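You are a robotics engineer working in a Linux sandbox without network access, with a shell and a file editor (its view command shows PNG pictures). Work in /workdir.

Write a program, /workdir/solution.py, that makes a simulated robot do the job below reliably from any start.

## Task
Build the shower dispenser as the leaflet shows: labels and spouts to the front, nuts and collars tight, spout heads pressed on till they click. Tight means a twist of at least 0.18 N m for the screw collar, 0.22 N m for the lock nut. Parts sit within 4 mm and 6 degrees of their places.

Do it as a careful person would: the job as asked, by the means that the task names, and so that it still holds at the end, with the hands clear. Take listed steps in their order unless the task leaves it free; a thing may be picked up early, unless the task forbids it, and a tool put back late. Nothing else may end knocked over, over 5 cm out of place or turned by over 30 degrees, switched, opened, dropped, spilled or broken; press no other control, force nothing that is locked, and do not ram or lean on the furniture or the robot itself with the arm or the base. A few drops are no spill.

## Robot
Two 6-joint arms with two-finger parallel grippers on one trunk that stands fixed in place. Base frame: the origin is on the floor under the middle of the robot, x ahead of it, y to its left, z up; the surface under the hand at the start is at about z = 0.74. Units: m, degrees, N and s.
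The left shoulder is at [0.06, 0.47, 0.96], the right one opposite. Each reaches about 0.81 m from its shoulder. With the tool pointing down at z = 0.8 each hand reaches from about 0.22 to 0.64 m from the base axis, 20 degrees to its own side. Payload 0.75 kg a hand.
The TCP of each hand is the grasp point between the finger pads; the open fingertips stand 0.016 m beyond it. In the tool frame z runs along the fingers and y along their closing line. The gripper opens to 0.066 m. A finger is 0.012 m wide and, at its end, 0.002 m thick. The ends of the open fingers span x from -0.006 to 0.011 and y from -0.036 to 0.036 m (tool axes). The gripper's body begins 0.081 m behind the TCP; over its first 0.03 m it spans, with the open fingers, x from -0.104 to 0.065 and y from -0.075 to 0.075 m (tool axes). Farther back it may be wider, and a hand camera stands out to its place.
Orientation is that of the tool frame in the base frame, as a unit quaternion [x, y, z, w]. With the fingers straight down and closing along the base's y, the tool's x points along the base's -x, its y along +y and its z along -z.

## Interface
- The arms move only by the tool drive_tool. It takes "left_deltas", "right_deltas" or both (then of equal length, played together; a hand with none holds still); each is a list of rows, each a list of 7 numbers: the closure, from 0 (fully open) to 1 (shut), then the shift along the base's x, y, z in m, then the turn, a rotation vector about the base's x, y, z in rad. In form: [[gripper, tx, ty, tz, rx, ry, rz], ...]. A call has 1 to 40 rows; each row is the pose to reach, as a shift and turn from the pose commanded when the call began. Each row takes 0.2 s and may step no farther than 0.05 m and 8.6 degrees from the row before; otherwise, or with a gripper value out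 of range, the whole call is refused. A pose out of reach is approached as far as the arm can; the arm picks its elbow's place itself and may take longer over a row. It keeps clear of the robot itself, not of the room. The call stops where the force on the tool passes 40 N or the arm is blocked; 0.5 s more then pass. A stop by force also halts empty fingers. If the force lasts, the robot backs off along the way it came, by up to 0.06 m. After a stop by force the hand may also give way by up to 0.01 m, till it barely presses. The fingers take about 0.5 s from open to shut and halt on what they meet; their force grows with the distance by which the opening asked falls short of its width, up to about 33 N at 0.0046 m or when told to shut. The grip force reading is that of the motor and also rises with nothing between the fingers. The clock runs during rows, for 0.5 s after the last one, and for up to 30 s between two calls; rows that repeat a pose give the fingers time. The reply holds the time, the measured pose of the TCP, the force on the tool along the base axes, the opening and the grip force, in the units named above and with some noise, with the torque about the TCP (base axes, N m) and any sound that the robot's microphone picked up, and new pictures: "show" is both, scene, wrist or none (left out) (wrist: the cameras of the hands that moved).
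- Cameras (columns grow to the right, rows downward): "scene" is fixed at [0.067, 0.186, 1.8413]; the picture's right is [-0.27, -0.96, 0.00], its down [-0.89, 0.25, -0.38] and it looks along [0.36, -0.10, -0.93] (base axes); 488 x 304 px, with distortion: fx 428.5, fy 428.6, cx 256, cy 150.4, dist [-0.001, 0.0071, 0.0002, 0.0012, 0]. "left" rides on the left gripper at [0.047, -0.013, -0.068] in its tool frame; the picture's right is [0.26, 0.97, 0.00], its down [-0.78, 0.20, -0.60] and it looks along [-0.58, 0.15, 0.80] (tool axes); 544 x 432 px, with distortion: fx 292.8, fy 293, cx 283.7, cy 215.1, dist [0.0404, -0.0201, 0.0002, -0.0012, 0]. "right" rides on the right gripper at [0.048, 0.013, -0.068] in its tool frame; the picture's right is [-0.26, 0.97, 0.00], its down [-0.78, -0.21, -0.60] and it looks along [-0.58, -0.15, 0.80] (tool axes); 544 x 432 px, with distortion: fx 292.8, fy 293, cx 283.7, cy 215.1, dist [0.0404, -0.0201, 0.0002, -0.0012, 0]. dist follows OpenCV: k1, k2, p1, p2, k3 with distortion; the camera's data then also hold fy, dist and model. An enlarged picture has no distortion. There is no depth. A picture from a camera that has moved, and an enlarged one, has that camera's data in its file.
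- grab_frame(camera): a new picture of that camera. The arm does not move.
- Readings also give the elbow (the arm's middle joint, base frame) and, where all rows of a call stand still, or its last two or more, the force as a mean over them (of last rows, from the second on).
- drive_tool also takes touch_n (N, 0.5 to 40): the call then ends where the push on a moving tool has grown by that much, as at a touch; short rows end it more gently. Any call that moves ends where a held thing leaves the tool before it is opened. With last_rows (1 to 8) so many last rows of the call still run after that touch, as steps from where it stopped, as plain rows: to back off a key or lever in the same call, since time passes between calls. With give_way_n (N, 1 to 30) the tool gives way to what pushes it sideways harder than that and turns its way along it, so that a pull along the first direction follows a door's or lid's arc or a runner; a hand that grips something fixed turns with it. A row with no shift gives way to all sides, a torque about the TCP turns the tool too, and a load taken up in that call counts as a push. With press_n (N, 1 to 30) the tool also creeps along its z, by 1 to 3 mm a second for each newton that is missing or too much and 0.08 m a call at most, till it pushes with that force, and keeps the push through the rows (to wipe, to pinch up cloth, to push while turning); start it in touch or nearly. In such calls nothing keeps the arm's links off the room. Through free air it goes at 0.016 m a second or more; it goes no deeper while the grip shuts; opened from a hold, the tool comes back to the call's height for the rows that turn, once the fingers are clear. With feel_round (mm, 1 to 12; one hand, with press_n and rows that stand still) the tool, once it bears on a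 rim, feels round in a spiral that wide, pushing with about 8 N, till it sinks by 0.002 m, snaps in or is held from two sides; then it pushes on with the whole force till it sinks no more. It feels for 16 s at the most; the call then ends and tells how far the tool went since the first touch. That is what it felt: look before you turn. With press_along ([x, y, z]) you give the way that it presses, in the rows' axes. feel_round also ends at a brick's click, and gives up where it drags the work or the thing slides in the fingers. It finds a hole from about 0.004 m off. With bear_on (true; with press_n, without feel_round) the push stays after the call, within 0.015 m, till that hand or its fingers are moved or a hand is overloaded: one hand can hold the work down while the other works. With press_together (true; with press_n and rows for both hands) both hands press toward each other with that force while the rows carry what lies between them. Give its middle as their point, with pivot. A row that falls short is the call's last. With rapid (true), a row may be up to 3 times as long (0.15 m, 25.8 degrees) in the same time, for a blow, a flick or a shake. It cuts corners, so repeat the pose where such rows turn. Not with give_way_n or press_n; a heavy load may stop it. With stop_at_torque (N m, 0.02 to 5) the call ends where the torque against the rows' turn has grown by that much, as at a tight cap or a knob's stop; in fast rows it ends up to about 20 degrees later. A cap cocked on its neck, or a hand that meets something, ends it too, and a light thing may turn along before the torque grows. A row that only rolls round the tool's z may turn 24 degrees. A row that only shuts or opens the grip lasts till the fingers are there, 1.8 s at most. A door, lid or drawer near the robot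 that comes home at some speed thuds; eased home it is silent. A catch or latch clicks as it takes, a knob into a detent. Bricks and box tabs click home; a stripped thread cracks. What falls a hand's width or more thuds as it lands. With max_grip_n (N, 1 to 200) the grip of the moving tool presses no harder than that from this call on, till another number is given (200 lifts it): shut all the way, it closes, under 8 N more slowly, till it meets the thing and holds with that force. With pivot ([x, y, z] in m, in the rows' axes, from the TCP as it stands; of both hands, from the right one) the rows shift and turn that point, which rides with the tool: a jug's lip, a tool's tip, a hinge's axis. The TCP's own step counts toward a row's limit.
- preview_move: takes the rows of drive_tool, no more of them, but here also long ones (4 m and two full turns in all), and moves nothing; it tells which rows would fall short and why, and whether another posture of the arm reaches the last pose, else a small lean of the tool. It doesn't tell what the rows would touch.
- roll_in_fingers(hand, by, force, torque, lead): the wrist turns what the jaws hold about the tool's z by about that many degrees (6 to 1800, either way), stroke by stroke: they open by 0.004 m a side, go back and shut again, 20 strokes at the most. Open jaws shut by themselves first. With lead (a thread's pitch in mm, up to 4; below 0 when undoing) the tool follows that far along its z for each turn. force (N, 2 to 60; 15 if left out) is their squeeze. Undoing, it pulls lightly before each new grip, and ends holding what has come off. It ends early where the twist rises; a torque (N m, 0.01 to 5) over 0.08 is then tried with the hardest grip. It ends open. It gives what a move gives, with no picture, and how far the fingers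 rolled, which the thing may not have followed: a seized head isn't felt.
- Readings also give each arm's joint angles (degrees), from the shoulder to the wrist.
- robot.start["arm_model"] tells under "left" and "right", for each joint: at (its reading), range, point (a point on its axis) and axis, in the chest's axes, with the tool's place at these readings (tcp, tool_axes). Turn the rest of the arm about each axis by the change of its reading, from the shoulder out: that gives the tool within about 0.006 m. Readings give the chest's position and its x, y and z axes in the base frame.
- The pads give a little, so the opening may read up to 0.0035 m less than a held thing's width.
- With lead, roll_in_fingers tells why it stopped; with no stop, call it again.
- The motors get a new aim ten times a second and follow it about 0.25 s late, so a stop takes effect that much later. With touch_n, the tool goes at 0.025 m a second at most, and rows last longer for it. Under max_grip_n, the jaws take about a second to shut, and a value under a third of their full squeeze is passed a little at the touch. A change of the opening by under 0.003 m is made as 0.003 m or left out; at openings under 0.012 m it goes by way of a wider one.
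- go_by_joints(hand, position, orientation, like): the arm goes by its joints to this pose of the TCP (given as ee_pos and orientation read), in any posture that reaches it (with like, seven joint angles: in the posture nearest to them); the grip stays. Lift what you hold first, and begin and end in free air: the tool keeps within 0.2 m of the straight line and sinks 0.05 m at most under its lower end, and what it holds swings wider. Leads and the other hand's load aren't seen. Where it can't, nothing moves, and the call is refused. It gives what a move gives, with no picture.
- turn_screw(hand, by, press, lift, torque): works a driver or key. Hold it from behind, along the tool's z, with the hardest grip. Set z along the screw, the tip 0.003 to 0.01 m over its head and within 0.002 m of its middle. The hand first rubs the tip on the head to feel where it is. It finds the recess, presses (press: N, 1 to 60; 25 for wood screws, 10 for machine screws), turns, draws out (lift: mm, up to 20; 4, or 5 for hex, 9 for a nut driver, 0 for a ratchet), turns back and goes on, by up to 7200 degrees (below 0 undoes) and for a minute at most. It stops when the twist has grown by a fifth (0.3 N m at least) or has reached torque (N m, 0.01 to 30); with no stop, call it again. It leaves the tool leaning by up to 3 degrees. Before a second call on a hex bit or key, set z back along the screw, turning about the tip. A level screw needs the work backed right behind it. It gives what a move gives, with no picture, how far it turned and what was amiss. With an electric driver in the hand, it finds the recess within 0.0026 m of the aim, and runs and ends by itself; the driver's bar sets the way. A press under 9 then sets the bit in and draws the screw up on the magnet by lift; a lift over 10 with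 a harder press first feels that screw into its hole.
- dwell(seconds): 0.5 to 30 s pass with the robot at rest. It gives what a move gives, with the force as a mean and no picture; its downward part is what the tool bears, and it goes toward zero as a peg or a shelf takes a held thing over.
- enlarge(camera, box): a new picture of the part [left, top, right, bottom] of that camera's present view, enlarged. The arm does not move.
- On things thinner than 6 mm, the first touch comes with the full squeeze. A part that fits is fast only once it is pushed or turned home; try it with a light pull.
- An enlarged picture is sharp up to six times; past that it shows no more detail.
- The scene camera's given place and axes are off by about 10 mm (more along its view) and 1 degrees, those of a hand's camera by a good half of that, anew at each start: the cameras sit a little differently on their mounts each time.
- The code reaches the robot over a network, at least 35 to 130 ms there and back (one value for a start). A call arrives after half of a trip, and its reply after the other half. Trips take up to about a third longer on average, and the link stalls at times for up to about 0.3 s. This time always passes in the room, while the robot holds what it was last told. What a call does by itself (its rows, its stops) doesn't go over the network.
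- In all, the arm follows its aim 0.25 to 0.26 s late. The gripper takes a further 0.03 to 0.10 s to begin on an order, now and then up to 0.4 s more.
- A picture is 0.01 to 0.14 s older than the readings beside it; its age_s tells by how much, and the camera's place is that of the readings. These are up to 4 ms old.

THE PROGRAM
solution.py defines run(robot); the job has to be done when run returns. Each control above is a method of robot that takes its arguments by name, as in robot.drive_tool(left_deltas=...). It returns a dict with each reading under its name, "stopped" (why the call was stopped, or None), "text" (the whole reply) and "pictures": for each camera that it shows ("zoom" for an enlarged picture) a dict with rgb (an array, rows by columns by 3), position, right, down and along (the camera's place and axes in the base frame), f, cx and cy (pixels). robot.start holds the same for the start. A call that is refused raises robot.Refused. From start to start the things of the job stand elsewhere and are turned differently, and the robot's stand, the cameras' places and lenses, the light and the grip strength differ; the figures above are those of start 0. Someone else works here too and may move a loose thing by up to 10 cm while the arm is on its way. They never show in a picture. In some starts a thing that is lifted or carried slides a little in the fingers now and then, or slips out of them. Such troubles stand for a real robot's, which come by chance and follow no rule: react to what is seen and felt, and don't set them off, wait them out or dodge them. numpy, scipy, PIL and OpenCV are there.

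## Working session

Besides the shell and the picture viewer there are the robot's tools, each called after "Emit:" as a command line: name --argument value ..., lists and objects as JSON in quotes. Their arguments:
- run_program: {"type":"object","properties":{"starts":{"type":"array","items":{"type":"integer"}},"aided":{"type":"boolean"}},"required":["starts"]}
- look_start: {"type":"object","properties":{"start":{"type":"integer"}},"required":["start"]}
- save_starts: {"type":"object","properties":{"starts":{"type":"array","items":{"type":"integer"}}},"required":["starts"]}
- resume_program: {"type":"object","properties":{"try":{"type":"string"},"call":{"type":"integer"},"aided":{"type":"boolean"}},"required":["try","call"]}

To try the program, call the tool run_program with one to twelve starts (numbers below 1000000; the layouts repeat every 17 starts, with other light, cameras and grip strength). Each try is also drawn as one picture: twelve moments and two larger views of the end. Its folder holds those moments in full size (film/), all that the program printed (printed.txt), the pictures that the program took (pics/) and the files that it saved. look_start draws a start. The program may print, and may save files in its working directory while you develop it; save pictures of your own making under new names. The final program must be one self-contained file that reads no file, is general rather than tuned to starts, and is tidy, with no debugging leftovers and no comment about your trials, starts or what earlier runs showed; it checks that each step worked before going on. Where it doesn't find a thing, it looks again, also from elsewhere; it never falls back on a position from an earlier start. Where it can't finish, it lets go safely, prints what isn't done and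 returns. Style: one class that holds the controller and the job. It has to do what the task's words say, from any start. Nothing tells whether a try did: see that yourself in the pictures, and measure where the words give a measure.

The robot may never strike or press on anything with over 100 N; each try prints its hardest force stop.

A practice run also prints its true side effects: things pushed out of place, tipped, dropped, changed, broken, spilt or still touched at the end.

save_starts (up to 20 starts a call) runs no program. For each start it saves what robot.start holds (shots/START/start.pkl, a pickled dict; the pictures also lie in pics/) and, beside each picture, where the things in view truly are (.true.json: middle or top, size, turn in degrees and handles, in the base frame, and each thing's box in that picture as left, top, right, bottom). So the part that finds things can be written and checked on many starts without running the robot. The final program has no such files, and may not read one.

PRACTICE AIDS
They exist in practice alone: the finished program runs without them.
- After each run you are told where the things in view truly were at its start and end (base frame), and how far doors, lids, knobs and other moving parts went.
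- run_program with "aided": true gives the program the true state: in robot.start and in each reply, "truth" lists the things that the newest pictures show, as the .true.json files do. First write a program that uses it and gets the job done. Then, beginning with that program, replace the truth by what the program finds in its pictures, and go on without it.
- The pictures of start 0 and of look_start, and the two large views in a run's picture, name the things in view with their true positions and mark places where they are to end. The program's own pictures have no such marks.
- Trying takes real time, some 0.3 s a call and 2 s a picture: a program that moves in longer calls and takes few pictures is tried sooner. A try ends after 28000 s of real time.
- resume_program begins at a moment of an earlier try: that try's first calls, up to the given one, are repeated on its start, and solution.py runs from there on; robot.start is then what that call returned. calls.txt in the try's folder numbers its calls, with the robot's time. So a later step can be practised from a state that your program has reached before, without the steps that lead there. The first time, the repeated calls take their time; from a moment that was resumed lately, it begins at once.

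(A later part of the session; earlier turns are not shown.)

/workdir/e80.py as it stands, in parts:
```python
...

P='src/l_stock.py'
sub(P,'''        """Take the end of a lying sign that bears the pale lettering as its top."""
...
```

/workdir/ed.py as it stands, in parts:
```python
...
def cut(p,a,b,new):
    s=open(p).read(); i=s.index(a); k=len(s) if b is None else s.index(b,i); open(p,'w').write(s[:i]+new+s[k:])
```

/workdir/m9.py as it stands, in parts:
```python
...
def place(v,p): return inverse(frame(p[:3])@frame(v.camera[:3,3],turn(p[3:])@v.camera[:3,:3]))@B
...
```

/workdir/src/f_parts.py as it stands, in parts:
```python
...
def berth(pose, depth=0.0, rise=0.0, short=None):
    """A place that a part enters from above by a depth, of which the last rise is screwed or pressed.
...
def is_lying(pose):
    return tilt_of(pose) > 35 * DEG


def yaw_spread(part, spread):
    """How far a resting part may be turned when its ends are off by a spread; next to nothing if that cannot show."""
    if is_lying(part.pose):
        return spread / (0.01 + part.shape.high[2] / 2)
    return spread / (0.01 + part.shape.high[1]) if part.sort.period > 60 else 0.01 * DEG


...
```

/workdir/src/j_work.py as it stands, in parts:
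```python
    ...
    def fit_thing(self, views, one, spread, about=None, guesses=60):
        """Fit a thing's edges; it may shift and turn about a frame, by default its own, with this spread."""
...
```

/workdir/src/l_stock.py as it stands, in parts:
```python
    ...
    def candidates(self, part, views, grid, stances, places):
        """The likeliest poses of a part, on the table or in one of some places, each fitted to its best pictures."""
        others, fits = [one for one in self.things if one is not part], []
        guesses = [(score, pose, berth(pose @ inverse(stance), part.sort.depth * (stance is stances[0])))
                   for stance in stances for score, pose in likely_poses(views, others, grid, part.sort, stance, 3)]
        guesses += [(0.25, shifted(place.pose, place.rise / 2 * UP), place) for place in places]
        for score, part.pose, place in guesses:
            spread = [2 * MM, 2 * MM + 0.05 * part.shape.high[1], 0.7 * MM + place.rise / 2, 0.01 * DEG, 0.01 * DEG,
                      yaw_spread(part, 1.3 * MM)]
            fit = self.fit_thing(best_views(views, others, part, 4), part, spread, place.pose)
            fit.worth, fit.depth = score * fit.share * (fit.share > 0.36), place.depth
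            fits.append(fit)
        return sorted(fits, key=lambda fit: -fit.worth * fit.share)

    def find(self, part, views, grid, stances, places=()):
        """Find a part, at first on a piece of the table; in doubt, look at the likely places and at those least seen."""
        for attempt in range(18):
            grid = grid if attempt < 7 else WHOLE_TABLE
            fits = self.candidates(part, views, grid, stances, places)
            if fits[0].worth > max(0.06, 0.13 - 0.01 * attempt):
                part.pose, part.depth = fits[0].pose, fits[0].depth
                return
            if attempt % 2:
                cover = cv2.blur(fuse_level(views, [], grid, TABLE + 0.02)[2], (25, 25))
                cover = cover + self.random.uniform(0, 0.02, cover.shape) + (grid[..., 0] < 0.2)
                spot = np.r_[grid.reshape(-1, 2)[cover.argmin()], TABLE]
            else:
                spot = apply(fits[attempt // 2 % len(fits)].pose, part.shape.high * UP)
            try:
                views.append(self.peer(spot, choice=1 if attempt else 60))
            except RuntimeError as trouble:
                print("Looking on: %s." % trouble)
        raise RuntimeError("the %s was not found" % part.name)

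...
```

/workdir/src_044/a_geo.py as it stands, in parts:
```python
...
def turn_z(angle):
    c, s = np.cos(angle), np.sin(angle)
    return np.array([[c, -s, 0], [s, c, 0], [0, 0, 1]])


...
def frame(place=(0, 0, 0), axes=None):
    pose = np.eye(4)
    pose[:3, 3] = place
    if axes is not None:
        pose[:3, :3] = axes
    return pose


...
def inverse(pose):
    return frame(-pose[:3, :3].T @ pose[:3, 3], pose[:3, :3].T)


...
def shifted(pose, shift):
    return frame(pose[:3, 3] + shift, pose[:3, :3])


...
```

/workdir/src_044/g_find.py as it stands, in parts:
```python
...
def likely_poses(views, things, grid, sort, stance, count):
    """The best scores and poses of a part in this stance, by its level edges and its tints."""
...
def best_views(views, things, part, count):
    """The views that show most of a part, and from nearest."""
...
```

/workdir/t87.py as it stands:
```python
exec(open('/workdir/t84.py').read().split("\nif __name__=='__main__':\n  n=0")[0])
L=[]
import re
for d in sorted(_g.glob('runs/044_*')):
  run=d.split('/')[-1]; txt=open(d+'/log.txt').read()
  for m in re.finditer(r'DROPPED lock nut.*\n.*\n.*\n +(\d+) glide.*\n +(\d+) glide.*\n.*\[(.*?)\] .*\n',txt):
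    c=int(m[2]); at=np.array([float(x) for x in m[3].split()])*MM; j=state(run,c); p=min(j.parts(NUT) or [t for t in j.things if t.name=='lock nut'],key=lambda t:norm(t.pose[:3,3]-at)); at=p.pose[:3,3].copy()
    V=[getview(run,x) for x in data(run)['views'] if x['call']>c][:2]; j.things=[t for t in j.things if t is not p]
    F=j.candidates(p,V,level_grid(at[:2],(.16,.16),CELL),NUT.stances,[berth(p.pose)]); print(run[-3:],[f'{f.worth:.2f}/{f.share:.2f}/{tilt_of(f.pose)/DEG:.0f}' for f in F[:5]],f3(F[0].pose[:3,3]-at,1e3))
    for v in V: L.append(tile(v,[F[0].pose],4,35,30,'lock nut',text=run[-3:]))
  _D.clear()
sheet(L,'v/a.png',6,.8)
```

```bash
cd /workdir; cat src/m_job.py src/f_room.py devjob.py
```

```text
    # ------------------------------------------------------------ the job

    def seat(self, x, y, z, depth, rise=0.0, short=0.0):
        """A place on the base, given in millimetres."""
        return berth(self.base @ frame(np.array([x, y, z]) * MM), depth * MM, rise * MM, short * MM)

    def leaflet_steps(self):
        """The leaflet's steps in their order; each lists sorts of part with their seats."""
        return [[(PAN, self.seat(-80.1, 0, 6, 6, short=1.6))],
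                [(GRID, self.seat(-80.1, 0, 10, 14))],
                [(sort, self.seat(-42, y, 22, 14)) for sort, y in zip(SIGNS, POCKETS)][::-1],
                [(sort, self.seat(0, y, 6, 30)) for sort, y in zip(FLASKS, POCKETS)][::-1],
                [(YOKE, self.seat(0, 0, 112.3, 25))],
                [(NUT, self.seat(0, y, 116.3, 9.5, 4.5)) for y in POSTS],
                [(PUMP, self.seat(0, y, 18.4, 119)) for y in POCKETS],
                [(COLLAR, self.seat(0, y, 124, 46.3, 6.2)) for y in POCKETS],
                [(HEAD, self.seat(0, y, 160.3, 10.5, 4.7)) for y in POCKETS]]

    def sits(self, part, seat):
        """Whether a part was last seen well within the tolerances of its seat."""
        miss = gap(seat.pose, part.pose)
        return (norm(miss[:3]) < 3.5 * MM and norm(miss[3:5]) < 4 * DEG
                and (part.sort.period < 90 or abs(wrap(miss[5], part.sort.period * DEG)) < 4 * DEG))

    def tenants(self, seat):
        """The parts that stand in a seat without being done."""
        return [one for one in self.things if one.sort and not one.home and norm((one.pose - seat.pose)[:3, 3]) < 0.015]

    def clearing_leg(self):
        """A leg that brings out a small part which the dispenser would wall in as it grows."""
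        ghost, legs = thing("the dispenser to be", ASSEMBLY, self.base), []

        def room(place):
            return distances(ASSEMBLY, apply(inverse(self.base), place.pose[None, :3, 3]))[0]

        for part in self.parts(NUT, COLLAR, HEAD):
            if room(part) < 0.15 and not self.parts(YOKE)[0].home:
                self.unknown = [ghost]
                walled_in = all(option[0] > 5 for option in self.grasp_options(part, part, WIDE_SLACK).values())
                self.unknown = []
                if walled_in:
                    rests = [rest for rest in self.table_rests(part) if room(rest) > 0.15]
                    rests.sort(key=lambda rest: norm((rest.pose - part.pose)[:2, 3]))
                    legs += [self.plan_leg(part, rest, []) for rest in rests[:12:2]]
        return cheapest(legs)

    def next_leg(self, step, last):
        """The next leg for the first open seat of a step that a grasp is found for; the last part moved comes first."""
        leg = self.clearing_leg()
        for sort, seat in step:
            if leg.cost < np.inf or seat.filled:
                continue
            rests = [rest for _, rest in step if not rest.filled] + [slot for slot in self.slots if slot.depth == sort.depth]
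            rests = [rest for rest in rests if not (rest is seat or self.tenants(rest))] if sort.depth else None
            if sort is YOKE:
                rests = [self.seat(0, y, 137, 0) for y in (-36, 36)]
            parts = [part for part in self.tenants(seat) or self.things if part.sort is sort and not part.home]
            for chosen in ([part for part in parts if part is last], parts):
                if leg.cost == np.inf:
                    leg = cheapest([self.plan_leg(part, seat, rests) for part in chosen])
        return leg

    def try_leg(self, leg, step):
        """Carry a part and check how it sits; where that does not work out, free the hand and find the part again."""
        part, origin = leg.part, berth(leg.part.pose, leg.part.depth)
        seated = leg.final and any(seat is leg.place for _, seat in step)
        try:
            if not self.approach(leg):
                print("Planning anew: the %s is turned another way." % part.name)
                return
            self.carry(leg)
            if seated and part.name.endswith("flask"):
                part.faces = np.clip(part.faces, -0.2, 0.1)
                self.read_label(part, [])
            elif part.name.endswith("sign") and part.share < 0.57:
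                self.read_sign(part)
            part.home = leg.place.filled = seated and self.sits(part, leg.place)
        except RuntimeError as trouble:
            print("Starting over: %s." % trouble)
            self.free_hand(leg.hand, leg.way, [origin, leg.place])
            self.find_again(part, [origin, leg.place])
            if any(norm((part.pose - place.pose)[:2, 3]) < 0.015 for place in (origin, leg.place)):
                part.failures.append(leg.key)

    def do_step(self, step):
        """Fill a step's seats."""
        leg, sorts = cheapest([]), [sort for sort, _ in step]
        for _ in range(8 + 6 * len(step)):
            leg = self.next_leg(step, leg.part)
            if leg.part:
                self.try_leg(leg, step)
            else:
                print("Looking again: no grasp is found.")
                for part in [one for one in self.things if any(one.sort is sort for sort in sorts) and not one.home]:
                    self.find_again(part, [berth(part.pose, part.depth)])
            if all(seat.filled for _, seat in step):
                return
        raise RuntimeError("the tries at this step are used up")

    def free_hand(self, hand, way, places):
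        """Draw the load out of any of these places and set it down: in the first one, on the table, or where it is."""
        part, stops = self.loads[hand].part if self.loads[hand] else None, 0
        for rest in places[:1] + self.table_rests(part)[:30] if self.holds(hand) else []:
            try:
                for place in places + [rest]:
                    miss = (part.pose - place.pose)[:3, 3]
                    if norm(miss[:2]) < 0.02 and miss[2] < place.depth + HOVER / 2:
                        self.glide(hand, shifted(self.tool(hand), (place.depth + HOVER - miss[2]) * UP), 8 * MM)
                self.travel(hand, self.tool_for(hand, rest.pose, rest.depth + HOVER))
                self.insert(hand, rest.pose, rest.depth, rest.short, 45 * DEG)
                return self.let_go(hand, way)
            except RuntimeError:
                stops += bool(self.reply["stopped"])
                if stops > 1 or not self.holds(hand):
                    break
        if self.holds(hand):
            with contextlib.suppress(RuntimeError):
                self.lower(hand, shifted(part.pose, (TABLE - part.pose[2, 3]) * UP))
        self.let_go(hand, way)

    def find_again(self, part, places):
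        """Look for a part about where it last was: in one of these places or on the table."""
        last = part.pose[:3, 3]
        places = [berth(frame(place.pose[:3, 3], turn_z(yaw_of(part.pose))), place.depth, place.rise)
                  for place in places if norm(place.pose[:2, 3] - last[:2]) < 0.03 and not is_lying(place.pose)]
        self.things = [one for one in self.things if one is not part]
        self.unknown = [thing("anything near", NEAR_LOAD, flat(*last[:2]))]
        spot = places[0].pose[:3, 3] if places else np.r_[last[:2], TABLE]
        views = [self.peer(spot + shift, side=unit(UP + 6 * np.array(shift))) for shift in ((-0.05, 0, 0), (0, 0.04, 0))]
        self.find(part, views, level_grid(last[:2], (0.16, 0.16), CELL), part.sort.stances, places)
        self.things.append(part)
        self.unknown = []
        if part.name.endswith("flask"):
            part.faces = np.zeros(4)
            self.read_label(part, views)
        elif part.name.endswith("sign"):
            with contextlib.suppress(RuntimeError):
                self.read_sign(part)

    def build(self):
        self.take_stock(self.get_ready())
        self.steps = self.leaflet_steps()
        for step in self.steps:
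            self.do_step(step)

    def clear_hands(self):
        """Set down what the hands still hold and draw them away."""
        for hand in HANDS:
            try:
                if self.loads[hand]:
                    self.free_hand(hand, self.loads[hand].way, [])
                self.park(hand)
            except RuntimeError as trouble:
                print("The %s hand is not parked: %s." % (hand, trouble))

    def run(self):
        try:
            self.build()
        except Exception as trouble:
            print("Giving up: %s." % trouble)
        self.clear_hands()
        left = [sort.name for step in self.steps for sort, seat in step if not seat.filled]
        if left or not self.steps:
            print("Not fitted: %s." % (", ".join(left) or "any of the parts"))
        else:
            print("The dispenser is built.")


def run(robot):
    DispenserJob(robot).run()
# ---------------------------------------------------------------- keeping clear

def capsule(start, end, first, last=None):
    """Balls (x, y, z, radius), in metres, along a stretch given in millimetres."""
    start, end = np.r_[start, first], np.r_[end, first if last is None else last]
    balls, share = [], 0.0
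    while share < 1:
        balls.append(start + share * (end - start))
        share += max(3, 1.1 * balls[-1][3]) / max(norm((end - start)[:3]), 1)
    return np.array(balls + [end]) * MM


FINGER_BALLS = np.r_[capsule((8.5, 1, 15), (18, 15, -42), 1, 13), capsule((0.5, 1, 15), (-17, 15, -48), 1, 13),
                     capsule((4.5, 1, 15), (0, 15, -45), 1, 13), capsule((-10, 17, -62), (10, 17, -62), 15)]
BODY_BALLS = np.r_[capsule((-10, -65, -83), (-10, 65, -83), 13), capsule((10, -65, -83), (10, 65, -83), 13),
                   capsule((-16, -72, -76), (16, -72, -76), 5), capsule((-16, 72, -76), (16, 72, -76), 5),
                   capsule((-14, 0, -108), (-52, 0, -122), 32, 19), capsule((-92, 0, -114), (-76, 0, -121), 32),
                   capsule((51, -12, -83), (51, 12, -83), 18), capsule((0, 0, -145), (0, 0, -200), 45)]


def arm_balls(hand, joints, opening):
    """Balls that cover the fingers, the gripper and the forearm at these true joint angles."""
    elbow, wrist, tool, _ = chain(hand, joints)
    finger = FINGER_BALLS + (0, opening / 2, 0, 0)
    balls = np.r_[finger, finger * (1, -1, 1, 1), BODY_BALLS]
    balls[:, :3] = apply(tool, balls[:, :3])
    return np.r_[balls, np.c_[np.linspace(wrist, elbow, 8), np.full(8, 0.045)]]


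def shape_balls(shape, pose):
    """Small balls over a part's outline."""
    return np.c_[apply(pose, shape.points), shape.radii][shape.radii >= 0][::2]


def distances(shape, points):
    """How far points in the shape's frame lie outside its solids."""
    boxes, rods, points = shape.boxes, shape.rods, points[:, None]
    beyond = np.maximum(boxes[:, 0] - points, points - boxes[:, 1])
    radial = np.linalg.norm(points[..., :2] - rods[:, :2], axis=-1) - rods[:, 2]
    axial = np.maximum(rods[:, 3] - points[..., 2], points[..., 2] - rods[:, 4])
    beyond = np.concatenate([beyond, np.stack([radial, axial, np.full_like(axial, -1)], -1)], 1)
    return (np.linalg.norm(np.maximum(beyond, 0), axis=-1) + np.minimum(beyond.max(-1), 0)).min(1)


def is_near(one, pose):
    """Whether a thing is near enough to a pose to be in the way of a hand there."""
    return distances(one.shape, apply(inverse(one.pose), pose[None, :3, 3]))[0] < 0.33


def clearances(balls, things, enough=0.025):
    """The room between each ball and the nearest of the things, up to enough."""
    room = np.full(len(balls), enough)
    for one in things:
        local = (balls[:, :3] - one.pose[:3, 3]) @ one.pose[:3, :3]
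        near = np.maximum(one.shape.low - local, local - one.shape.high).max(1) < balls[:, 3] + enough
        if near.any():
            room[near] = np.minimum(room[near], distances(one.shape, local[near]) - balls[near, 3])
    return room


def crowding(balls, things):
    """A cost that grows as the balls near the things; endless where they touch."""
    room = clearances(balls, things, 0.012)
    if room.min() < 0:
        return np.inf
    return float(np.clip(balls[:, 3] / 0.02, 0.05, 1) @ (1 - room / 0.012) ** 2)


def strain(joints):
    """A cost that grows as the elbow or the wrist straightens and as joints near their limits."""
    if joints is None or joints[2] < 25 * DEG or joints[4] < 16 * DEG:
        return np.inf
    spare = np.minimum(joints - JOINT_LOW, JOINT_HIGH - joints).min() / DEG
    shorts = ((50 - joints[2] / DEG) / 16, (35 - joints[4] / DEG) / 15, (18 - spare) / 12)
    return sum(max(0.0, short) ** 2 for short in shorts) if spare > 3 else np.inf
exec(open('/workdir/lib.py').read())
class Dev(DispenserJob):
    def __init__(s,robot):
        sys.stdout=open('log.txt','w',buffering=1); s.views=[]; s.t0=time.time(); s.tag=''; s.extra={}
        super().__init__(robot)
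    def look(s,hand,box=None):
        v=super().look(hand,box); v.tag=s.tag; v.call=s.robot.n; v.meta={k:x for k,x in vars(v).items() if k not in('rgb','free','blurred','beside','wanted')}; s.views.append(v.meta); s.lastview=v
        return v
    def zoom_at(s,hand,P,k):
        p=dict(cx=283.7,cy=215.1,f=292.8); c=apply(inverse(s.tool(hand)@s.mount(hand)),P)
        u=p['cx']+p['f']*c[0]/c[2]; v=p['cy']+p['f']*c[1]/c[2]; w,h=544/k/2,432/k/2
        u=np.clip(u,w,544-w); v=np.clip(v,h,432-h); return s.look(hand,[u-w,v-h,u+w,v+h])
    def save(s,name='x'):
        pickle.dump(dict(views=s.views,sightings=s.sightings,mounts=s.mounts,errors=s.errors,base=s.base,extra=s.extra,rec=s.robot.rec if isinstance(s.robot,Count) else None,moves=getattr(s,'moves',None)),open(name+'.pkl','wb'))
def loadx(path):
    D=pickle.load(open(_g.glob(path+'/x.pkl')[0],'rb')); D['views']=[unpack(d) for d in D['views']]; return D
def which(robot):
    p=robot.start['left_ee_pos']+robot.start['right_ee_pos'] if isinstance(robot.start['left_ee_pos'],list) else np.r_[robot.start['left_ee_pos'],robot.start['right_ee_pos']]
    P=[pickle.load(open(f'/workdir/shots/{s}/start.pkl','rb')) for s in range(17)]
    return int(np.argmin([norm(np.r_[q['left_ee_pos'],q['right_ee_pos']]-p) for q in P]))
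CORN=np.array([(x,y,z) for x in (-.104,.07) for y in (-.075,.075) for z in (-.06,-.13)]+[(0,-.035,.016),(0,.035,.016)])
def offline(path):
    D=loadx(path); j=DispenserJob.__new__(DispenserJob); j.__dict__.update(D); j.drifts={h:np.zeros(6) for h in HANDS}; return j
SIGN,FLASK=SIGNS[0],FLASKS[0]
KIND={'flask':FLASK,'sign':SIGN,'pan':PAN,'grid':GRID,'yoke':YOKE,'nut':NUT,'insert':PUMP,'collar':COLLAR,'head':HEAD}
def furnish(j,s,extra=()):
    """dev: things from the truth"""
    j.things=j.things[:2]+[thing('base',BASE,j.base),thing('leaflet',LEAFLET,j.base@frame((.19,0,0),turn_y(20*DEG)))]
    for t in truth(s):
        k=KIND[t['name'].split()[-1]]; P=flat(*t['centre'][:2],(t['yaw']+90)*DEG,{SIGN.name:.744,PUMP.name:.748,YOKE.name:.752}.get(k.name,.74))
        if k is HEAD: P=P@frame((.0165,0,0))
        p=thing(t['name'],k.shape,P,k); p.depth={SIGN.name:.01,PUMP.name:.119}.get(k.name,0.); j.things.append(p)
    for k,x,y,a in extra: j.things.append(thing(k.name,k.shape,flat(x,y,a*DEG),k))
    for k,S in ((SIGN,SIGN_RACK),(PUMP,PUMP_RACK),(YOKE,YOKE_RESTS)):
        Q=[p.pose for p in j.things if p.sort is k]; c=np.mean([q[:2,3] for q in Q],0); j.things.append(thing(k.name+' rack',S,flat(*c,yaw_of(Q[0]))))
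def parts(j,k): return [p for p in j.things if p.sort is k]
def legstr(l): return f'{l.hand[0]} g{round(l.way.width*1e3)} lean{l.lean} az{l.azimuth}>{l.end_azimuth} c{l.cost:.1f}'
class Count:
    def __init__(s,r,n=0): s.r=r; s.n=n; s.rec=[(n,'start',{},{a:b for a,b in r.start.items() if a not in('pictures','arm_model')})]; s.start=r.start; s.Refused=r.Refused
    def __getattr__(s,k):
        f=getattr(s.r,k)
        def g(**kw):
            s.n+=1; r=f(**kw)
            s.rec.append((s.n,k,kw,{a:b for a,b in r.items() if a!='pictures'})); return r
        return g
def upgrade(s):
    for t in s.things:
        t.shape={'base':BASE,'table':TABLE_TOP,'platform':PLATFORM}.get(t.name,t.shape); t.clicked=getattr(t,'clicked',False); t.share=getattr(t,'share',1); t.failures=[f for f in getattr(t,'failures',[]) if len(f)==4]
        if t.name=='platform': s.platform=t
class Lab(Dev):
    def __init__(s,robot,resume=None):
        if resume is None: super().__init__(Count(robot)); s.npic=0; return
        sys.stdout=open('log.txt','w',buffering=1); s.__dict__.update(pickle.load(open(resume,'rb'))); s.views=[]; s.t0=time.time(); s.robot=Count(robot,s.ncall)
        K={k.name:k for k in list(KIND.values())+SIGNS+FLASKS+[LEAFLET]}
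        for t in s.things:
            if t.sort is not None: t.sort=K[t.sort.name]; t.shape=t.sort.shape
        upgrade(s)
    def mark(s,name):
        s.ncall=s.robot.n; d={k:v for k,v in s.__dict__.items() if k not in('robot','views','moves','lastview')}; d['reply']={k:v for k,v in s.reply.items() if k!='pictures'}
        pickle.dump(d,open(f'{name}_{s.ncall}.ck','wb')); print('== MARK',name,s.ncall,'real',round(time.time()-s.t0),'cpu',round(time.process_time()),'sim',round(s.reply['t']))
    quiet=False
    def candidates(s,*a):
        s.quiet=True; F=super().candidates(*a); s.quiet=False; P=F[0].pose
        print(' cand',a[0].name,[f'{f.worth:.2f}/{f.share:.2f}' for f in F],f3(P[:3,3],1e3),round(yaw_of(P)/DEG),round(tilt_of(P)/DEG)); return F
    def fit_thing(s,views,one,spread,about=None,guesses=60):
        f=super().fit_thing(views,one,spread,about,guesses)
        if s.quiet: return f
        s.npic+=1; v=views[0]
        print(f'  fit#{s.npic} {one.name} rest share {f.share:.2f} n{f.count}',six(f.values),s.tr(SimpleNamespace(name=one.name,pose=f.pose,shape=one.shape,sort=one.sort)))
        s.lastview.meta.setdefault('fits',[]).append((s.npic,one.name,one.pose,f.pose,about,spread)); return f
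    def approach(s,l):
        p=l.part; s.mark('c%02d'%s.ncarry); s.ncarry+=1
        print('CARRY',p.name,legstr(l),'span',l.span if p.sort.thread else '','to',f3(gap(s.base,l.place.pose)[:3],1e3)); s.place=l.place; return super().approach(l)
    def see_resting(s,v,p,*a,**k):
        s.quiet=True; P=p.pose
        try: super().see_resting(v,p,*a,**k)
        except RuntimeError: s.npic+=1; print(f'  fit#{s.npic} {p.name} rest FAILED',s.tr(p)); v.meta.setdefault('fits',[]).append((s.npic,p.name,P,P,P,a)); raise
        finally: s.quiet=False
        s.npic+=1; g=gap(frame(P[:3,3]),p.pose@frame(axes=P[:3,:3].T)); print(f'  fit#{s.npic} {p.name} rest share {p.share:.2f}',six(g),s.tr(p),'UPSET' if norm(g[3:])>9*DEG else ''); v.meta.setdefault('fits',[]).append((s.npic,p.name,P,p.pose,P,a))
    def carry(s,l):
        p=l.part; super().carry(l); print(' RESULT',p.name,six(gap(l.place.pose,p.pose)),s.tr(p))
    ncarry=0
    def read_label(s,f,V):
        n=s.robot.n; r=super().read_label(f,V); print(' label',f.name,f3(f.faces),'calls',s.robot.n-n,'yaw',round(yaw_of(f.pose)/DEG)); return r
    def see_load(s,h):
        s.quiet=True; V=len(s.views); L=s.loads[h]; H=L.hold; super().see_load(h); s.quiet=False; v=s.lastview; s.npic+=1; p=L.part
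        print(f'  fit#{s.npic} {p.name} held share {L.share:.2f}',six(gap(H@L.spot,L.hold@L.spot)),'tilt %.1f'%(tilt_of(p.pose)/DEG),s.tr(p)); v.meta.setdefault('fits',[]).append((s.npic,p.name,s.tool(h)@H,p.pose,s.tool(h)@H@L.spot,[0]*5+[L.way.is_round]))
    def lower(s,h,pose):
        r=super().lower(h,pose); s.ntap+=1; L=s.loads[h]; print(f'  TAP {s.ntap} stuck {r*1e3:.1f} at',six(gap(s.place.pose,L.part.pose))[[0,1,3,4,5]],s.tr(L.part)); return r
    def insert(s,*a):
        s.ntap=0; r=super().insert(*a); print(' INSERTED',s.loads[a[0]].part.name,'taps',s.ntap); return r
    def tr(s,p):
        T=[t for t in getattr(s,'truth',None) or [] if t['name']==p.name]
        if not T: return ''
        c=apply(p.pose,(p.shape.low+p.shape.high)/2); t=min(T,key=lambda t:norm(t['centre']-c))
        return 'true-est %s yaw %d tilt %s'%(f3(t['centre']-c,1e3).round(1),wrap(t['yaw']+90-yaw_of(p.pose)/DEG,p.sort.period),t.get('tilt',0))
    def twist(s,h,pose,grasp,a,b,**o):
        r=super().twist(h,pose,grasp,a,b,**o)
        if s.closures[h]==1: print(f'   tw {a-r:.0f}/{a-b:.0f} M{s.torque(h):.2f} w{s.opening(h)*1e3:.1f} z{((s.tool(h)@inverse(grasp))[2,3]-pose[2,3])*1e3:.1f}','STOP' if s.reply['stopped'] else '')
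        return r
    def go_on(s,last=99):
        K={k.name:k for k in list(KIND.values())+SIGNS+FLASKS+[LEAFLET]}
        s.steps=[[(K[k.name],seat) for k,seat in st] for st in s.steps]
        for st in s.steps[:last]:
            if not all(seat.filled for _,seat in st): s.do_step(st)
    def glide(s,hand,pose,step=.015,**o):
        r=super().glide(hand,pose,step,**o); L=s.loads[hand]; p=L.hold[:3,3] if L else np.array([.003,0,.009]); T=s.tool(hand)
        print(f'   {s.robot.n} glide{"" if o.get("free",True) else "*"} z{(apply(pose,p)[2]-TABLE)*1e3:.1f} miss',f3(apply(T,p)-apply(pose,p),1e3),'rot',f3(rotvec(T@inverse(pose))/DEG),'Fz %.1f'%r[hand+'_ft_force'][2],r['stopped'] or ''); return r
    def drive(s,paths,free=True,lead=0.,**o):
        b={h:(s.joints[h].copy(),s.aims[h].copy(),s.aims_along(h,paths[h],lead)[-1]) for h in paths}; r=super().drive(paths,free,lead,**o)
        for h in paths: s.moves.append(dict(n=s.robot.n,hand=h,q0=b[h][0],aim0=b[h][1],aim=b[h][2],path=np.array(paths[h]),q=s.joints[h].copy(),after=s.aims[h].copy(),free=free,stopped=r['stopped'],F=r[h+'_ft_force'],M=r[h+'_moment'],load=s.loads[h] and s.loads[h].part.name))
        return r
    moves=[]
    def set_fingers(s,o,**k):
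        r=super().set_fingers(o,**k); print('   fingers',{h:(round(w*1e3),r[h+'_gripper_width'],r[h+'_grasp_force']) for h,w in o.items()}); return r
    def note(s,r):
        if 'truth' in r: s.truth=r['truth']
        if r.get('heard'): print('   HEARD',r['heard'])
        if r.get('stopped') and 'torque' not in r['stopped']: print('   STOPPED',r['stopped'])
        return super().note(r)
    def relink(s):
        for L in s.loads.values():
            if L: assert any(L.part is t for t in s.things)
    def at(s,x,y,z,d): return berth(s.base@frame(np.array([x,y,z])*MM),d*MM)
    def do(s,p,goal,rests=None):
        for k in range(3):
            try:
                l=s.plan_leg(p,goal,rests); print(p.name,legstr(l)); print(' result',six(s.carry(p,l)))
                if l.place is goal: break
            except RuntimeError as e:
                print(' SETBACK',e)
                for h in HANDS:
                    if s.loads[h]: s.let_go(h); k=9
                if k==9: break
        s.mark(p.name.replace(' ','_'))
def fits(run,ids,out='v/a.png',cols=4,scale=.7):
    d=_g.glob(f'/workdir/runs/{run:03d}_*')[0] if isinstance(run,int) else run
    sheet([cv2.imread(f'{d}/fit{i:03d}.jpg')[...,::-1] for i in ids],out,cols,scale)
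def observe(j,h,P,want,d=.3,n=3000):
    """dev: put the idle camera at about this direction of view"""
    o=HANDS[1-HANDS.index(h)]; B=arm_balls(o,j.true_joints(o,j.joints[o]),.066); rng=np.random.default_rng(0); best=None
    for t in range(n):
        az=np.arctan2(want[1],want[0])+rng.normal()*.4
        M=j.viewpoint(h,P,tool_axes(az+rng.normal()*.3,rng.uniform(0,70)*DEG,az),d*rng.uniform(.9,1.3)); q=j.joints_for(h,M)
        if q is None or q[2]<30*DEG: continue
        c=norm(unit(P-(M@j.mount(h))[:3,3])-unit(np.array(want,float)))
        if best is not None and c>best[0] or j.room(h,q)<.02: continue
        A=arm_balls(h,j.true_joints(h,q),.066)
        if (np.linalg.norm(A[:,None,:3]-B[None,:,:3],axis=2)-A[:,None,3]-B[None,:,3]).min()>.07: best=(c,q)
    j.travel(h,best[1])
def peek(j,h,P,k=6):
    v=j.zoom_at(h,P,k); j.npic+=1; cv2.imwrite(f'fit{j.npic:03d}.jpg',cv2.putText(gam(v.rgb)[::-1,::-1,::-1].copy(),f'{j.npic} c{j.robot.n}',(5,20),0,.6,(0,255,255),2)); print('  peek',j.npic)
def plot(series,out='v/a.png',W=1300,H=170):
    """series: list of (name, [arrays])"""
    ims=[]
    for name,ys in series:
        im=np.full((H,W,3),255,np.uint8); lo=min(np.min(y) for y in ys); hi=max(np.max(y) for y in ys)+1e-9
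        st=10**np.floor(np.log10((hi-lo)/2)); st*=5 if (hi-lo)/st>12 else 2 if (hi-lo)/st>7 else 1
        Y=lambda v:H-8-(np.asarray(v)-lo)/(hi-lo)*(H-16)
        for g in np.arange(np.ceil(lo/st)*st,hi,st): cv2.line(im,(45,int(Y(g))),(W,int(Y(g))),(210,210,210)); cv2.putText(im,'%g'%round(g,4),(0,int(Y(g))+4),0,.4,(0,0,0))
        for y,c in zip(ys,((255,0,0),(0,0,255),(0,150,0),(0,150,200))):
            P=np.c_[50+np.arange(len(y))*(W-60)/max(1,len(y)-1),Y(y)].astype(np.int32); cv2.polylines(im,[P],False,c,1,cv2.LINE_AA)
            for q in P: cv2.circle(im,tuple(q),2,c,-1)
        cv2.putText(im,name,(W-200,14),0,.5,(0,0,0)); ims.append(im)
    cv2.imwrite(out,np.vstack(ims))
def scatter(panels,out='v/a.png',W=440,H=330,cols=3):
    ims=[]
    for name,sets in panels:
        im=np.full((H,W,3),255,np.uint8); A=np.concatenate([np.c_[x,y] for x,y in sets if len(x)]); lo=np.percentile(A,.3,0); hi=np.percentile(A,99.7,0)+1e-9
        P=lambda x,y:(int(40+(x-lo[0])/(hi[0]-lo[0])*(W-50)),int(H-20-(y-lo[1])/(hi[1]-lo[1])*(H-30)))
        for a in (0,1):
            st=10**np.floor(np.log10((hi[a]-lo[a])/2)); st*=5 if (hi[a]-lo[a])/st>14 else 2 if (hi[a]-lo[a])/st>7 else 1
            for g in np.arange(np.ceil(lo[a]/st)*st,hi[a],st):
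                p,q=(P(g,lo[1]),P(g,hi[1])) if a==0 else (P(lo[0],g),P(hi[0],g)); cv2.line(im,p,q,(220,220,220)); cv2.putText(im,'%g'%round(g,4),(p[0]-8,H-5) if a==0 else (0,p[1]+4),0,.38,(0,0,0))
        for (x,y),c in zip(sets,((255,0,0),(0,0,255),(0,150,0),(0,150,200),(200,0,200),(0,0,0))):
            for u,v in zip(x,y): cv2.circle(im,P(u,v),1,c,-1)
        cv2.putText(im,name,(50,14),0,.5,(0,0,0)); ims.append(im)
    while len(ims)%cols: ims.append(ims[0]*0)
    cv2.imwrite(out,np.vstack([np.hstack(ims[i:i+cols]) for i in range(0,len(ims),cols)]))
class Dropper(Lab):
    """dev: lets each part fall once at the start of its way"""
    kinds=('sign','flask','nut','collar','head','yoke','grid','pan'); armed=False
    def pick(s,leg):
        super().pick(leg); p=leg.part; s.armed=p.name.split()[-1] in s.kinds and not getattr(p,'dropped',False) and np.random.default_rng().random()<.3; p.dropped=True
    def travel(s,hand,goal):
        if not (s.armed and s.loads[hand]): return super().travel(hand,goal)
        s.armed=False; L=s.loads[hand]; q=s.joints_for(hand,goal); path=None if q is None else s.route(hand,s.joints[hand],q)
        if path is None: return super().travel(hand,goal)
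        k=int(s.random.integers(1,3)); f=s.robot.drive_tool; z0=L.part.pose[2,3]
        def g(**kw):
            for r in kw[hand+'_deltas'][k:]: r[0]=max(0,1-(L.way.width+.008)/.066)
            return f(**kw)
        s.robot.drive_tool=g
        try: s.drive({hand:path[:4]})
        finally: del s.robot.drive_tool
        s.set_fingers({hand:0}); print('DROPPED',L.part.name,'row',k); raise RuntimeError('dropped')
    def find_again(s,p,places):
        try: super().find_again(p,places); print('FOUND',p.name,f3(p.pose[:3,3],1e3),'tilt',round(tilt_of(p.pose)/DEG),s.tr(p))
        except RuntimeError as e:
            print('LOST',p.name,[(t['centre'],t.get('tilt',0)) for t in s.truth if t['name']==p.name]); s.unknown=[]; raise
    def do_step(s,step):
        while not all(seat.filled for _,seat in step):
            try: super().do_step(step)
            except RuntimeError as e:
                sort,seat=next(x for x in step if not x[1].filled); seat.filled=True; print('SKIPPED',sort.name,e)
                if 'flask' in sort.name or 'yoke' in sort.name: raise
```

```bash
cd /workdir; cat src/f_parts.py; python t87.py
```

```text
# ---------------------------------------------------------------- the parts, in millimetres
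# Every part stands on z = 0 with its front toward -x.

POCKETS = (72, 0, -72)
POSTS = (132, -132)
LEANS = (-40, -25, -12, 0, 10, 20, 30, 40, 50, 60, 70)


def base_pieces():
    pieces = rect(-112, 38, -152, 152, 6) + rect(-112, 38, -152, 152, 0.5) + box(-112, 38, -152, 152, 0, 6)
    pieces += rect(-50, 34, -110, 110, 36) + box(-50, -25, -110, 110, 0, 36) + box(25, 34, -110, 110, 0, 36)
    pieces += rect(-104.5, -55.7, -101.5, 101.5, 12) + rect(-104.5, -55.7, -101.5, 101.5, 6)
    pieces += box(-111, -104.5, -109.5, 109.5, 0, 12) + box(-55.7, -50, -109.5, 109.5, 0, 12)
    for s in (-1, 1):
        pieces += line((-111, s * 109.5, 12), (-50, s * 109.5, 12)) + box(-111, -50, s * 101.5, s * 109.5, 0, 12)
        pieces += box(-25, 25, s * 25, s * 47, 0, 36) + box(-25, 25, s * 97, s * 110, 0, 36)
        pieces += ring(3.5, 7.5, -95.2, s * 135) + ring(3.5, 7.5, -45.2, s * 135)
        pieces += drum(6.9, 6, 112.3, 0, s * 132) + drum(2.6, 112.3, 125.3, 0, s * 132)
    for y in POCKETS:
        pieces += rect(-24.9, 24.9, y - 24.9, y + 24.9, 36) + rect(-24.9, 24.9, y - 24.9, y + 24.9, 6.5)
        pieces += rect(-45, -39, y - 21.4, y + 21.4, 36)
    return pieces


def pan_pieces():
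    pieces = rect(-23, 23, -100, 100, 18, 4) + rect(-20.5, 20.5, -97.5, 97.5, 18, 3) + rect(-23, 23, -100, 100, 0.5, 4)
    for s in (-1, 1):
        pieces += box(s * 20.5, s * 23, -100, 100, 0, 18) + box(-23, 23, s * 97.5, s * 100, 0, 18)
    return pieces + box(-23, 23, -100, 100, 0, 2)


def grid_pieces():
    pieces = rect(-17.3, 17.3, -93.8, 93.8, 10.6) + box(-17.3, 17.3, -93.8, 93.8, 0, 10.6) + rounded(-2.95, 2.95, -19.1, 19.1, 0, 28, 0.8)
    for s in (-1, 1):
        for x in (6.15, 9.9, 13.55):
            pieces += line((s * x, -88, 10.6), (s * x, 88, 10.6))
        for y in np.r_[-5:0, 1:6] * 15.33:
            pieces += line((-4.5, y + s * 1.96, 10.6), (4.5, y + s * 1.96, 10.6))
    return pieces


def sign_pieces():
    pieces = rect(-2.4, 2.4, -20.5, 20.5, 34) + rect(-2.4, 2.4, -20.5, 20.5, 0) + box(-2.4, 2.4, -20.5, 20.5, 0, 34)
    for x, y in itertools.product((-2.4, 2.4), (-20.5, 20.5)):
        pieces += line((x, y, 0), (x, y, 34))
    return pieces


def flask_pieces():
    return rounded(-24, 24, -24, 24, 0, 100, 5) + ring(12.9, 131) + ring(9.6, 131) + flank(13, 104, 129) + rod(12.8, 0, 131)


def yoke_pieces():
    pieces = rect(-24, 24, -148, 148, 4, 3)
    for s in (-1, 1):
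        pieces += box(s * 14, s * 24, -148, 148, 0, 4) + box(-24, 24, s * 15, s * 57, 0, 4) + box(-24, 24, s * 87, s * 148, 0, 4)
    for y in POCKETS:
        pieces += ring(15.1, 4, 0, y)
    return pieces + ring(4, 4, 0, POSTS[0]) + ring(4, 4, 0, POSTS[1])


def nut_pieces():
    pieces = ring(13.2, 17.5) + ring(3.3, 17.5) + flank(13.7, 7, 16) + ring(13.7, 6) + rod(13.7, 6, 17)
    return pieces + flank(7, 0.5, 5.5) + ring(7, 0) + rod(7, 0, 6)


def pump_pieces():
    pieces = drum(4, 134.5, 152) + drum(7, 121.5, 134.5) + drum(12.9, 118.6, 121.5)
    return pieces + flank(8, 100, 118) + rod(8, 90, 118) + flank(2.4, 1, 70) + rod(2.4, 0, 90)


def collar_pieces():
    return ring(16.5, 18.3) + ring(7.6, 18.3) + flank(17, 1, 16) + ring(17, 0.3) + rod(17, 0, 17.5)


def head_pieces():
    pieces = ring(13.5, 19) + rod(13.5, 15, 19) + ring(11.4, 0.5) + flank(11.4, 1, 9) + rod(11.4, 0, 19)
    return pieces + rounded(-46.1, -11, -5, 5, 13.2, 19, 1.5)


def leaflet_pieces():
    pieces = line((0, -210, 0), (0, 210, 0)) + box(0, 100, -210, 210, 0, 301)
    return pieces + line((0, -210, 0), (0, -210, 301)) + line((0, 210, 0), (0, 210, 301))


def grip(point, width, azimuths=range(0, 360, 15), depth=9, cost=0.0, leans=None):
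    """A way to hold a part: a point of it that goes round with the tool's azimuth, and its place on the pads."""
    is_round = len(azimuths) > 4
    return SimpleNamespace(point=np.array(point) * MM, width=width * MM, azimuths=azimuths, is_round=is_round, cost=cost,
                           leans=leans or (LEANS if is_round else range(-55, 71, 5)), pads=np.array([3, 0, depth]) * MM)


def fallen_grips(height, width, aside, depth, leans):
    """Ways to hold a part that lies on its side, at a point that is raised off its axis."""
    return [grip((-sign * aside, 0, height), width, ALONG, depth, 8, [sign * lean for lean in leans]) for sign in (1, -1)]


def thread(turns, tight):
    """The turns from a thread's start down to its seat, and the twist that is tight."""
    return SimpleNamespace(turns=turns, enough=tight + 0.06, aim=tight + 0.13)


def patch(tint, points):
    """Points of a part, all at one height, that have this tint."""
    return [(np.array(tint), np.array(points) * MM)]


def round_patch(tint, radius, z):
    return patch(tint, [turn_z(angle * DEG) @ (radius, 0, z) for angle in range(0, 360, 60)])


def posed(height=0.0, tilt=0.0, back=0.0):
    """A pose over a point of the table: raised, tipped over by degrees and set back."""
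    return frame(np.array([-back, 0, height]) * MM, turn_y(tilt * DEG))


def rocked(angle, half):
    """The pose of a part of this half width that is tipped sideways onto a lower corner, by degrees."""
    corner = np.array([0, -np.sign(angle) * half * MM, 0])
    return frame(corner, turn((angle * DEG, 0, 0))) @ frame(-corner)


def kind(name, pieces, spacing, period, patches, grips=(), screwed=None, stances=None, depth=0):
    """A sort of part; period is the turn, in degrees, after which it looks and fits the same.

    It is laid out in the first of its stances, standing in its rack by a depth; a fall leaves it in any of them.
    """
    return SimpleNamespace(name=name, shape=sample_shape(pieces, spacing), period=period, patches=patches, grips=grips,
                           thread=screwed, stances=stances or [posed()], depth=depth * MM)


# A tint is the logarithm of red, green and blue against the table's.
GREY, WHITE, DARK, HOLE, BRASS = (0, 0, 0), (0.4, 0.4, 0.4), (-0.62, -0.6, -0.52), (-1, -1, -1), (0.11, -0.12, -1.1)
PRODUCTS = {"shampoo": ((0.02, -0.48, -1.38), (0.34, -0.1, -0.72)),
            "conditioner": ((-1.2, -0.33, -0.32), (-0.64, 0.04, 0.06)),
            "body wash": ((-0.47, -0.78, -0.16), (-0.04, -0.32, 0.2))}

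ACROSS, ALONG = (90, 270), (0, 180)
BASE = sample_shape(base_pieces(), 4)
LEAFLET = kind("leaflet", leaflet_pieces(), 8, 70, patch(WHITE, [(0, y, 3) for y in range(-205, 206, 41)])
               + patch(DARK, [(0, y, 40) for y in (-185, -150, -115, -70, -30)]), stances=[posed(6, 30)])
PAN = kind("drip pan", pan_pieces(), 4, 180, patch(WHITE, [(0, y, 10) for y in range(-80, 81, 40)]),
           [grip((0, y, 15), 2.5, ACROSS, depth=10) for y in (-21.75, 21.75)]
           + [grip((0, 0, 14), 46, ACROSS, depth=10, cost=1)])
GRID = kind("drip grid", grid_pieces(), 3, 180, [],
            [grip((0, 0, 22), 5.9, ACROSS), grip((0, 0, 22), 38.2, ALONG, cost=1.5)])
SIGNS = [kind(product + " sign", sign_pieces(), 1.5, 180, patch(tints[1], [(0, y, 33) for y in range(-18, 19, 6)]),
              [grip((0, 0, 26), 4.8, ACROSS), grip((0, 0, 26), 41, ALONG, cost=0.5, leans=range(-10, 71, 5))]
              + fallen_grips(26, 41, 1, 14, (40, 50, 60, 70, 90)),
              stances=[posed(4), posed(2.4, 90, 17), posed(16.4, 90, 17)], depth=10)
         for product, tints in PRODUCTS.items()]
FLASKS = [kind(product + " flask", flask_pieces(), 3, 360, round_patch(tints[0], 17, 100) + round_patch(tints[0], 11, 131),
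               [grip((0, 0, 88), 47.6, ALONG + ACROSS), grip((0, 0, 119), 25.6, cost=3)]
               + [grip((0, 0, 55), 47.6, ALONG + ACROSS, cost=8, leans=(-90, 90))],
               stances=[posed(), posed(24, 90, 65)])
          for product, tints in PRODUCTS.items()]
YOKE = kind("locking yoke", yoke_pieces(), 4, 180, [],
            [grip((0, 0, 2), 48, ACROSS, depth=11), grip((0, 0, 3.3), 48, ACROSS, depth=14, cost=12)]
            + [grip((1, y, 2), 44, ALONG, depth=11) for y in (-36, 36)], stances=[posed(12), posed()])
NUT = kind("lock nut", nut_pieces(), 1.5, 15, round_patch(BRASS, 8, 17.5),
           [grip((0, 0, 12), 27.4)] + fallen_grips(12, 27.4, 0, 9, [90]), thread(5.5, 0.22),
           stances=[posed(), posed(13.7, 90, 11), posed(4.7, 42, 7)])
PUMP = kind("pump insert", pump_pieces(), 1.5, 15, round_patch(WHITE, 9, 121.5) + round_patch(WHITE, 2, 150),
            [grip((0, 0, 131), 14, depth=11, leans=range(10, 71, 10))] + fallen_grips(128, 14, 0, 9, [90]),
            stances=[posed(8), posed(2.4, 85, 76)], depth=119)
COLLAR = kind("screw collar", collar_pieces(), 1.5, 15, round_patch(GREY, 12, 18) + round_patch(HOLE, 2, 18),
              [grip((0, 0, 12), 34)], thread(2.1, 0.18))
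HEAD = kind("spout head", head_pieces(), 1.5, 360, round_patch(DARK, 7, 19) + patch(DARK, [(-25, 0, 19), (-40, 0, 19)]),
            [grip((0, 0, 15), 27, [(side + off) % 360 for side in ALONG for off in offs], leans=leans)
             for offs, leans in ((range(-24, 25, 12), LEANS), ((-36, -30, 30, 36), (-12, 0, 10, 20)))])
SIGN_TILTS = [rocked(angle, 20.5) for angle in (-20, -15, 15, 20)]
SIGN_RACK = sample_shape(box(-15.5, 15.5, -112, 112, 0, 14), 4)
PUMP_RACK = sample_shape(box(-24, 24, -90, 90, 123, 126.6) + box(-30, 30, -90, 90, 0, 6)
                         + box(-24, 24, -90, -84, 0, 126) + box(-24, 24, 84, 90, 0, 126), 4)
YOKE_RESTS = sample_shape(box(-34, 34, -120, -85, 0, 12) + box(-34, 34, 85, 120, 0, 12)
                          + box(-14, 14, -120, 120, 0, 7), 4)
ASSEMBLY = sample_shape(box(-24, 24, -148, 148, 0, 135) + box(-17, 17, -89, 89, 0, 172), 4)
TABLE_TOP = sample_shape(box(-500, 1500, -1500, 1500, -100, 0), 4)
TABLE_LOAD = sample_shape(box(170, 1500, -1500, 1500, 0, 165), 4)
NEAR_LOAD = sample_shape(rod(130, 0, 135), 4)
BACKDROP = sample_shape(box(0, 200, -350, 350, 0, 310), 4)
PLATFORM = sample_shape(box(-200, 174, -620, 620, 33, 95) + rod(60, 0, 900) + rod(90, 93, 270, 60, 470)
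                        + rod(90, 93, 270, 60, -470), 4)


def thing(name, shape, pose, sort=None):
    """Something in the room; a part also has a sort, and a depth to which it stands in something."""
    return SimpleNamespace(name=name, shape=shape, pose=pose, sort=sort, depth=0.0, home=False, clicked=False,
                           share=1.0, faces=np.zeros(4), failures=[])


def berth(pose, depth=0.0, rise=0.0, short=None):
    """A place that a part enters from above by a depth, of which the last rise is screwed or pressed.

    A part that is less than short of the bottom has found its way in.
    """
    short = short or (3.2 * MM if rise else np.clip(0.42 * depth, 3.5 * MM, 6 * MM))
    return SimpleNamespace(pose=pose, depth=depth, rise=rise, short=short, filled=False)


def is_lying(pose):
    return tilt_of(pose) > 35 * DEG


def yaw_spread(part, spread):
    """How far a resting part may be turned when its ends are off by a spread; next to nothing if that cannot show."""
    if is_lying(part.pose):
        return spread / (0.01 + part.shape.high[2] / 2)
    return spread / (0.01 + part.shape.high[1]) if part.sort.period > 60 else 0.01 * DEG


def is_started(part, seat):
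    """Whether a part stands on the thread or the stem of its seat."""
    miss = gap(seat.pose, part.pose)
    return norm(miss[:2]) < 4 * MM and abs(miss[2]) < seat.rise + 3 * MM


def cheapest(legs):
    return min(legs, key=lambda leg: leg.cost, default=SimpleNamespace(cost=np.inf, part=None))


def likeness_of(key, other):
    """How alike two grasps are, each given as hand, grip, lean and azimuth."""
    return (key[1] == other[1]) * (1 + 2 * (key[0] == other[0] and abs(key[2] - other[2]) < 15))


def grasp_pose(way, azimuth, lean):
    """The tool's pose in the part's frame; a lean above zero puts the camera on the lower side."""
    axes = tool_axes(azimuth * DEG, lean * DEG, azimuth * DEG)
    return frame(turn_z(azimuth * DEG) @ way.point - axes @ way.pads, axes)


def least_width(way):
    """The least opening that the fingers read with the part between them."""
    return max(0.4 * MM, way.width - 5 * MM)


def gape(way, slack):
    """The opening that leaves this slack beside a grip."""
    return float(np.clip(way.width + 2 * slack, 0.014, FULL_OPENING))


WIDE_SLACK, NARROW_SLACK = 8 * MM, 4 * MM
HOVER, STAND_OFF = 12 * MM, 70 * MM
PLATFORM_DOUBT = 12 * MM
RELAY_COST = 5
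141 ['0.46/0.71/0', '0.18/0.71/0', '0.28/0.41/42', '0.01/0.68/0', '0.00/0.12/0'] [-1.61  1.    0.8 ]
144 ['0.50/0.67/0', '0.34/0.43/42', '0.17/0.68/0', '0.00/0.22/0', '0.00/0.26/0'] [-2.31 -0.63  0.04]
144 ['0.18/0.40/90', '0.00/0.36/0', '0.00/0.18/0', '0.00/0.19/0', '0.00/0.20/90'] [-4.17 -8.91 14.28]
145 ['0.47/0.68/0', '0.17/0.67/0', '0.26/0.36/42', '0.00/0.27/0', '0.00/0.20/0'] [-1.    0.89  0.8 ]
148 ['0.52/0.67/0', '0.33/0.41/42', '0.17/0.66/0', '0.00/0.10/0', '0.00/0.11/0'] [ 0.24 -0.29 -0.23]
150 ['0.14/0.36/0', '0.00/0.22/0', '0.00/0.22/0', '0.00/0.33/90', '0.00/0.24/90'] [-3.96 14.3  -0.43]
151 ['0.27/0.62/0', '0.15/0.62/0', '0.01/0.44/0', '0.00/0.21/0', '0.00/0.26/90'] [-0.64 -2.87 -0.74]
```

```bash
cd /workdir; python - <<'E'
from ed import *
cut('src/l_stock.py','''        others, fits = [one for one in self.things if one is not part], []''','''    def find(self, part, views, grid''','''        others = [one for one in self.things if one is not part]

        def fit_from(score, pose, place):
            part.pose = pose
            spread = [2 * MM, 2 * MM + 0.05 * part.shape.high[1], 0.7 * MM + place.rise / 2, 0.01 * DEG, 0.01 * DEG,
                      yaw_spread(part, 1.3 * MM)]
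            fit = self.fit_thing(best_views(views, others, part, 4), part, spread, place.pose)
            fit.worth, fit.depth = score * fit.share * (fit.share > 0.36), place.depth
            return fit

        fits = [fit_from(0.25, shifted(place.pose, place.rise / 2 * UP), place) for place in places]
        for stance in stances:
            yaws = range(0, 360, 24) if part.sort is NUT and is_lying(stance) else [0]
            for score, pose in likely_poses(views, others, grid, part.sort, stance, 3):
                spots = [berth(pose @ inverse(stance) @ frame(axes=turn_z(yaw * DEG)),
                               part.sort.depth * (stance is stances[0])) for yaw in yaws]
                fits.append(max((fit_from(score, spot.pose @ stance, spot) for spot in spots), key=lambda fit: fit.share))
        return sorted(fits, key=lambda fit: -fit.worth * fit.share)

''')
E
sed -n 17,45p src/l_stock.py; time python t87.py
```

```text
    def candidates(self, part, views, grid, stances, places):
        """The likeliest poses of a part, on the table or in one of some places, each fitted to its best pictures."""
        others = [one for one in self.things if one is not part]

        def fit_from(score, pose, place):
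            part.pose = pose
            spread = [2 * MM, 2 * MM + 0.05 * part.shape.high[1], 0.7 * MM + place.rise / 2, 0.01 * DEG, 0.01 * DEG,
                      yaw_spread(part, 1.3 * MM)]
            fit = self.fit_thing(best_views(views, others, part, 4), part, spread, place.pose)
            fit.worth, fit.depth = score * fit.share * (fit.share > 0.36), place.depth
            return fit

        fits = [fit_from(0.25, shifted(place.pose, place.rise / 2 * UP), place) for place in places]
        for stance in stances:
            yaws = range(0, 360, 24) if part.sort is NUT and is_lying(stance) else [0]
            for score, pose in likely_poses(views, others, grid, part.sort, stance, 3):
                spots = [berth(pose @ inverse(stance) @ frame(axes=turn_z(yaw * DEG)),
                               part.sort.depth * (stance is stances[0])) for yaw in yaws]
                fits.append(max((fit_from(score, spot.pose @ stance, spot) for spot in spots), key=lambda fit: fit.share))
        return sorted(fits, key=lambda fit: -fit.worth * fit.share)

    def find(self, part, views, grid, stances, places=()):
        """Find a part, at first on a piece of the table; in doubt, look at the likely places and at those least seen."""
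        for attempt in range(18):
            grid = grid if attempt < 7 else WHOLE_TABLE
            fits = self.candidates(part, views, grid, stances, places)
            if fits[0].worth > max(0.06, 0.13 - 0.01 * attempt):
                part.pose, part.depth = fits[0].pose, fits[0].depth
                return
141 ['0.46/0.71/0', '0.32/0.48/42', '0.18/0.71/0', '0.01/0.68/0', '0.00/0.12/0'] [-1.61  1.    0.8 ]
144 ['0.50/0.67/0', '0.37/0.46/42', '0.17/0.68/0', '0.00/0.22/0', '0.00/0.26/0'] [-2.31 -0.63  0.04]
144 ['0.25/0.39/42', '0.18/0.40/90', '0.00/0.24/0', '0.00/0.36/0', '0.00/0.18/0'] [ -2.4  -29.35   5.25]
145 ['0.47/0.68/0', '0.36/0.51/42', '0.17/0.67/0', '0.20/0.37/90', '0.02/0.41/90'] [-1.    0.89  0.8 ]
148 ['0.52/0.67/0', '0.37/0.47/42', '0.17/0.66/0', '0.00/0.10/0', '0.00/0.11/0'] [ 0.24 -0.29 -0.23]
150 ['0.26/0.58/90', '0.23/0.38/42', '0.14/0.36/0', '0.00/0.42/90', '0.00/0.15/0'] [-3.32  5.   13.19]
151 ['0.27/0.62/0', '0.15/0.62/0', '0.19/0.38/42', '0.01/0.44/0', '0.00/0.21/0'] [-0.64 -2.87 -0.74]
real	0m36.386s
user	0m35.828s
sys	0m0.515s
```

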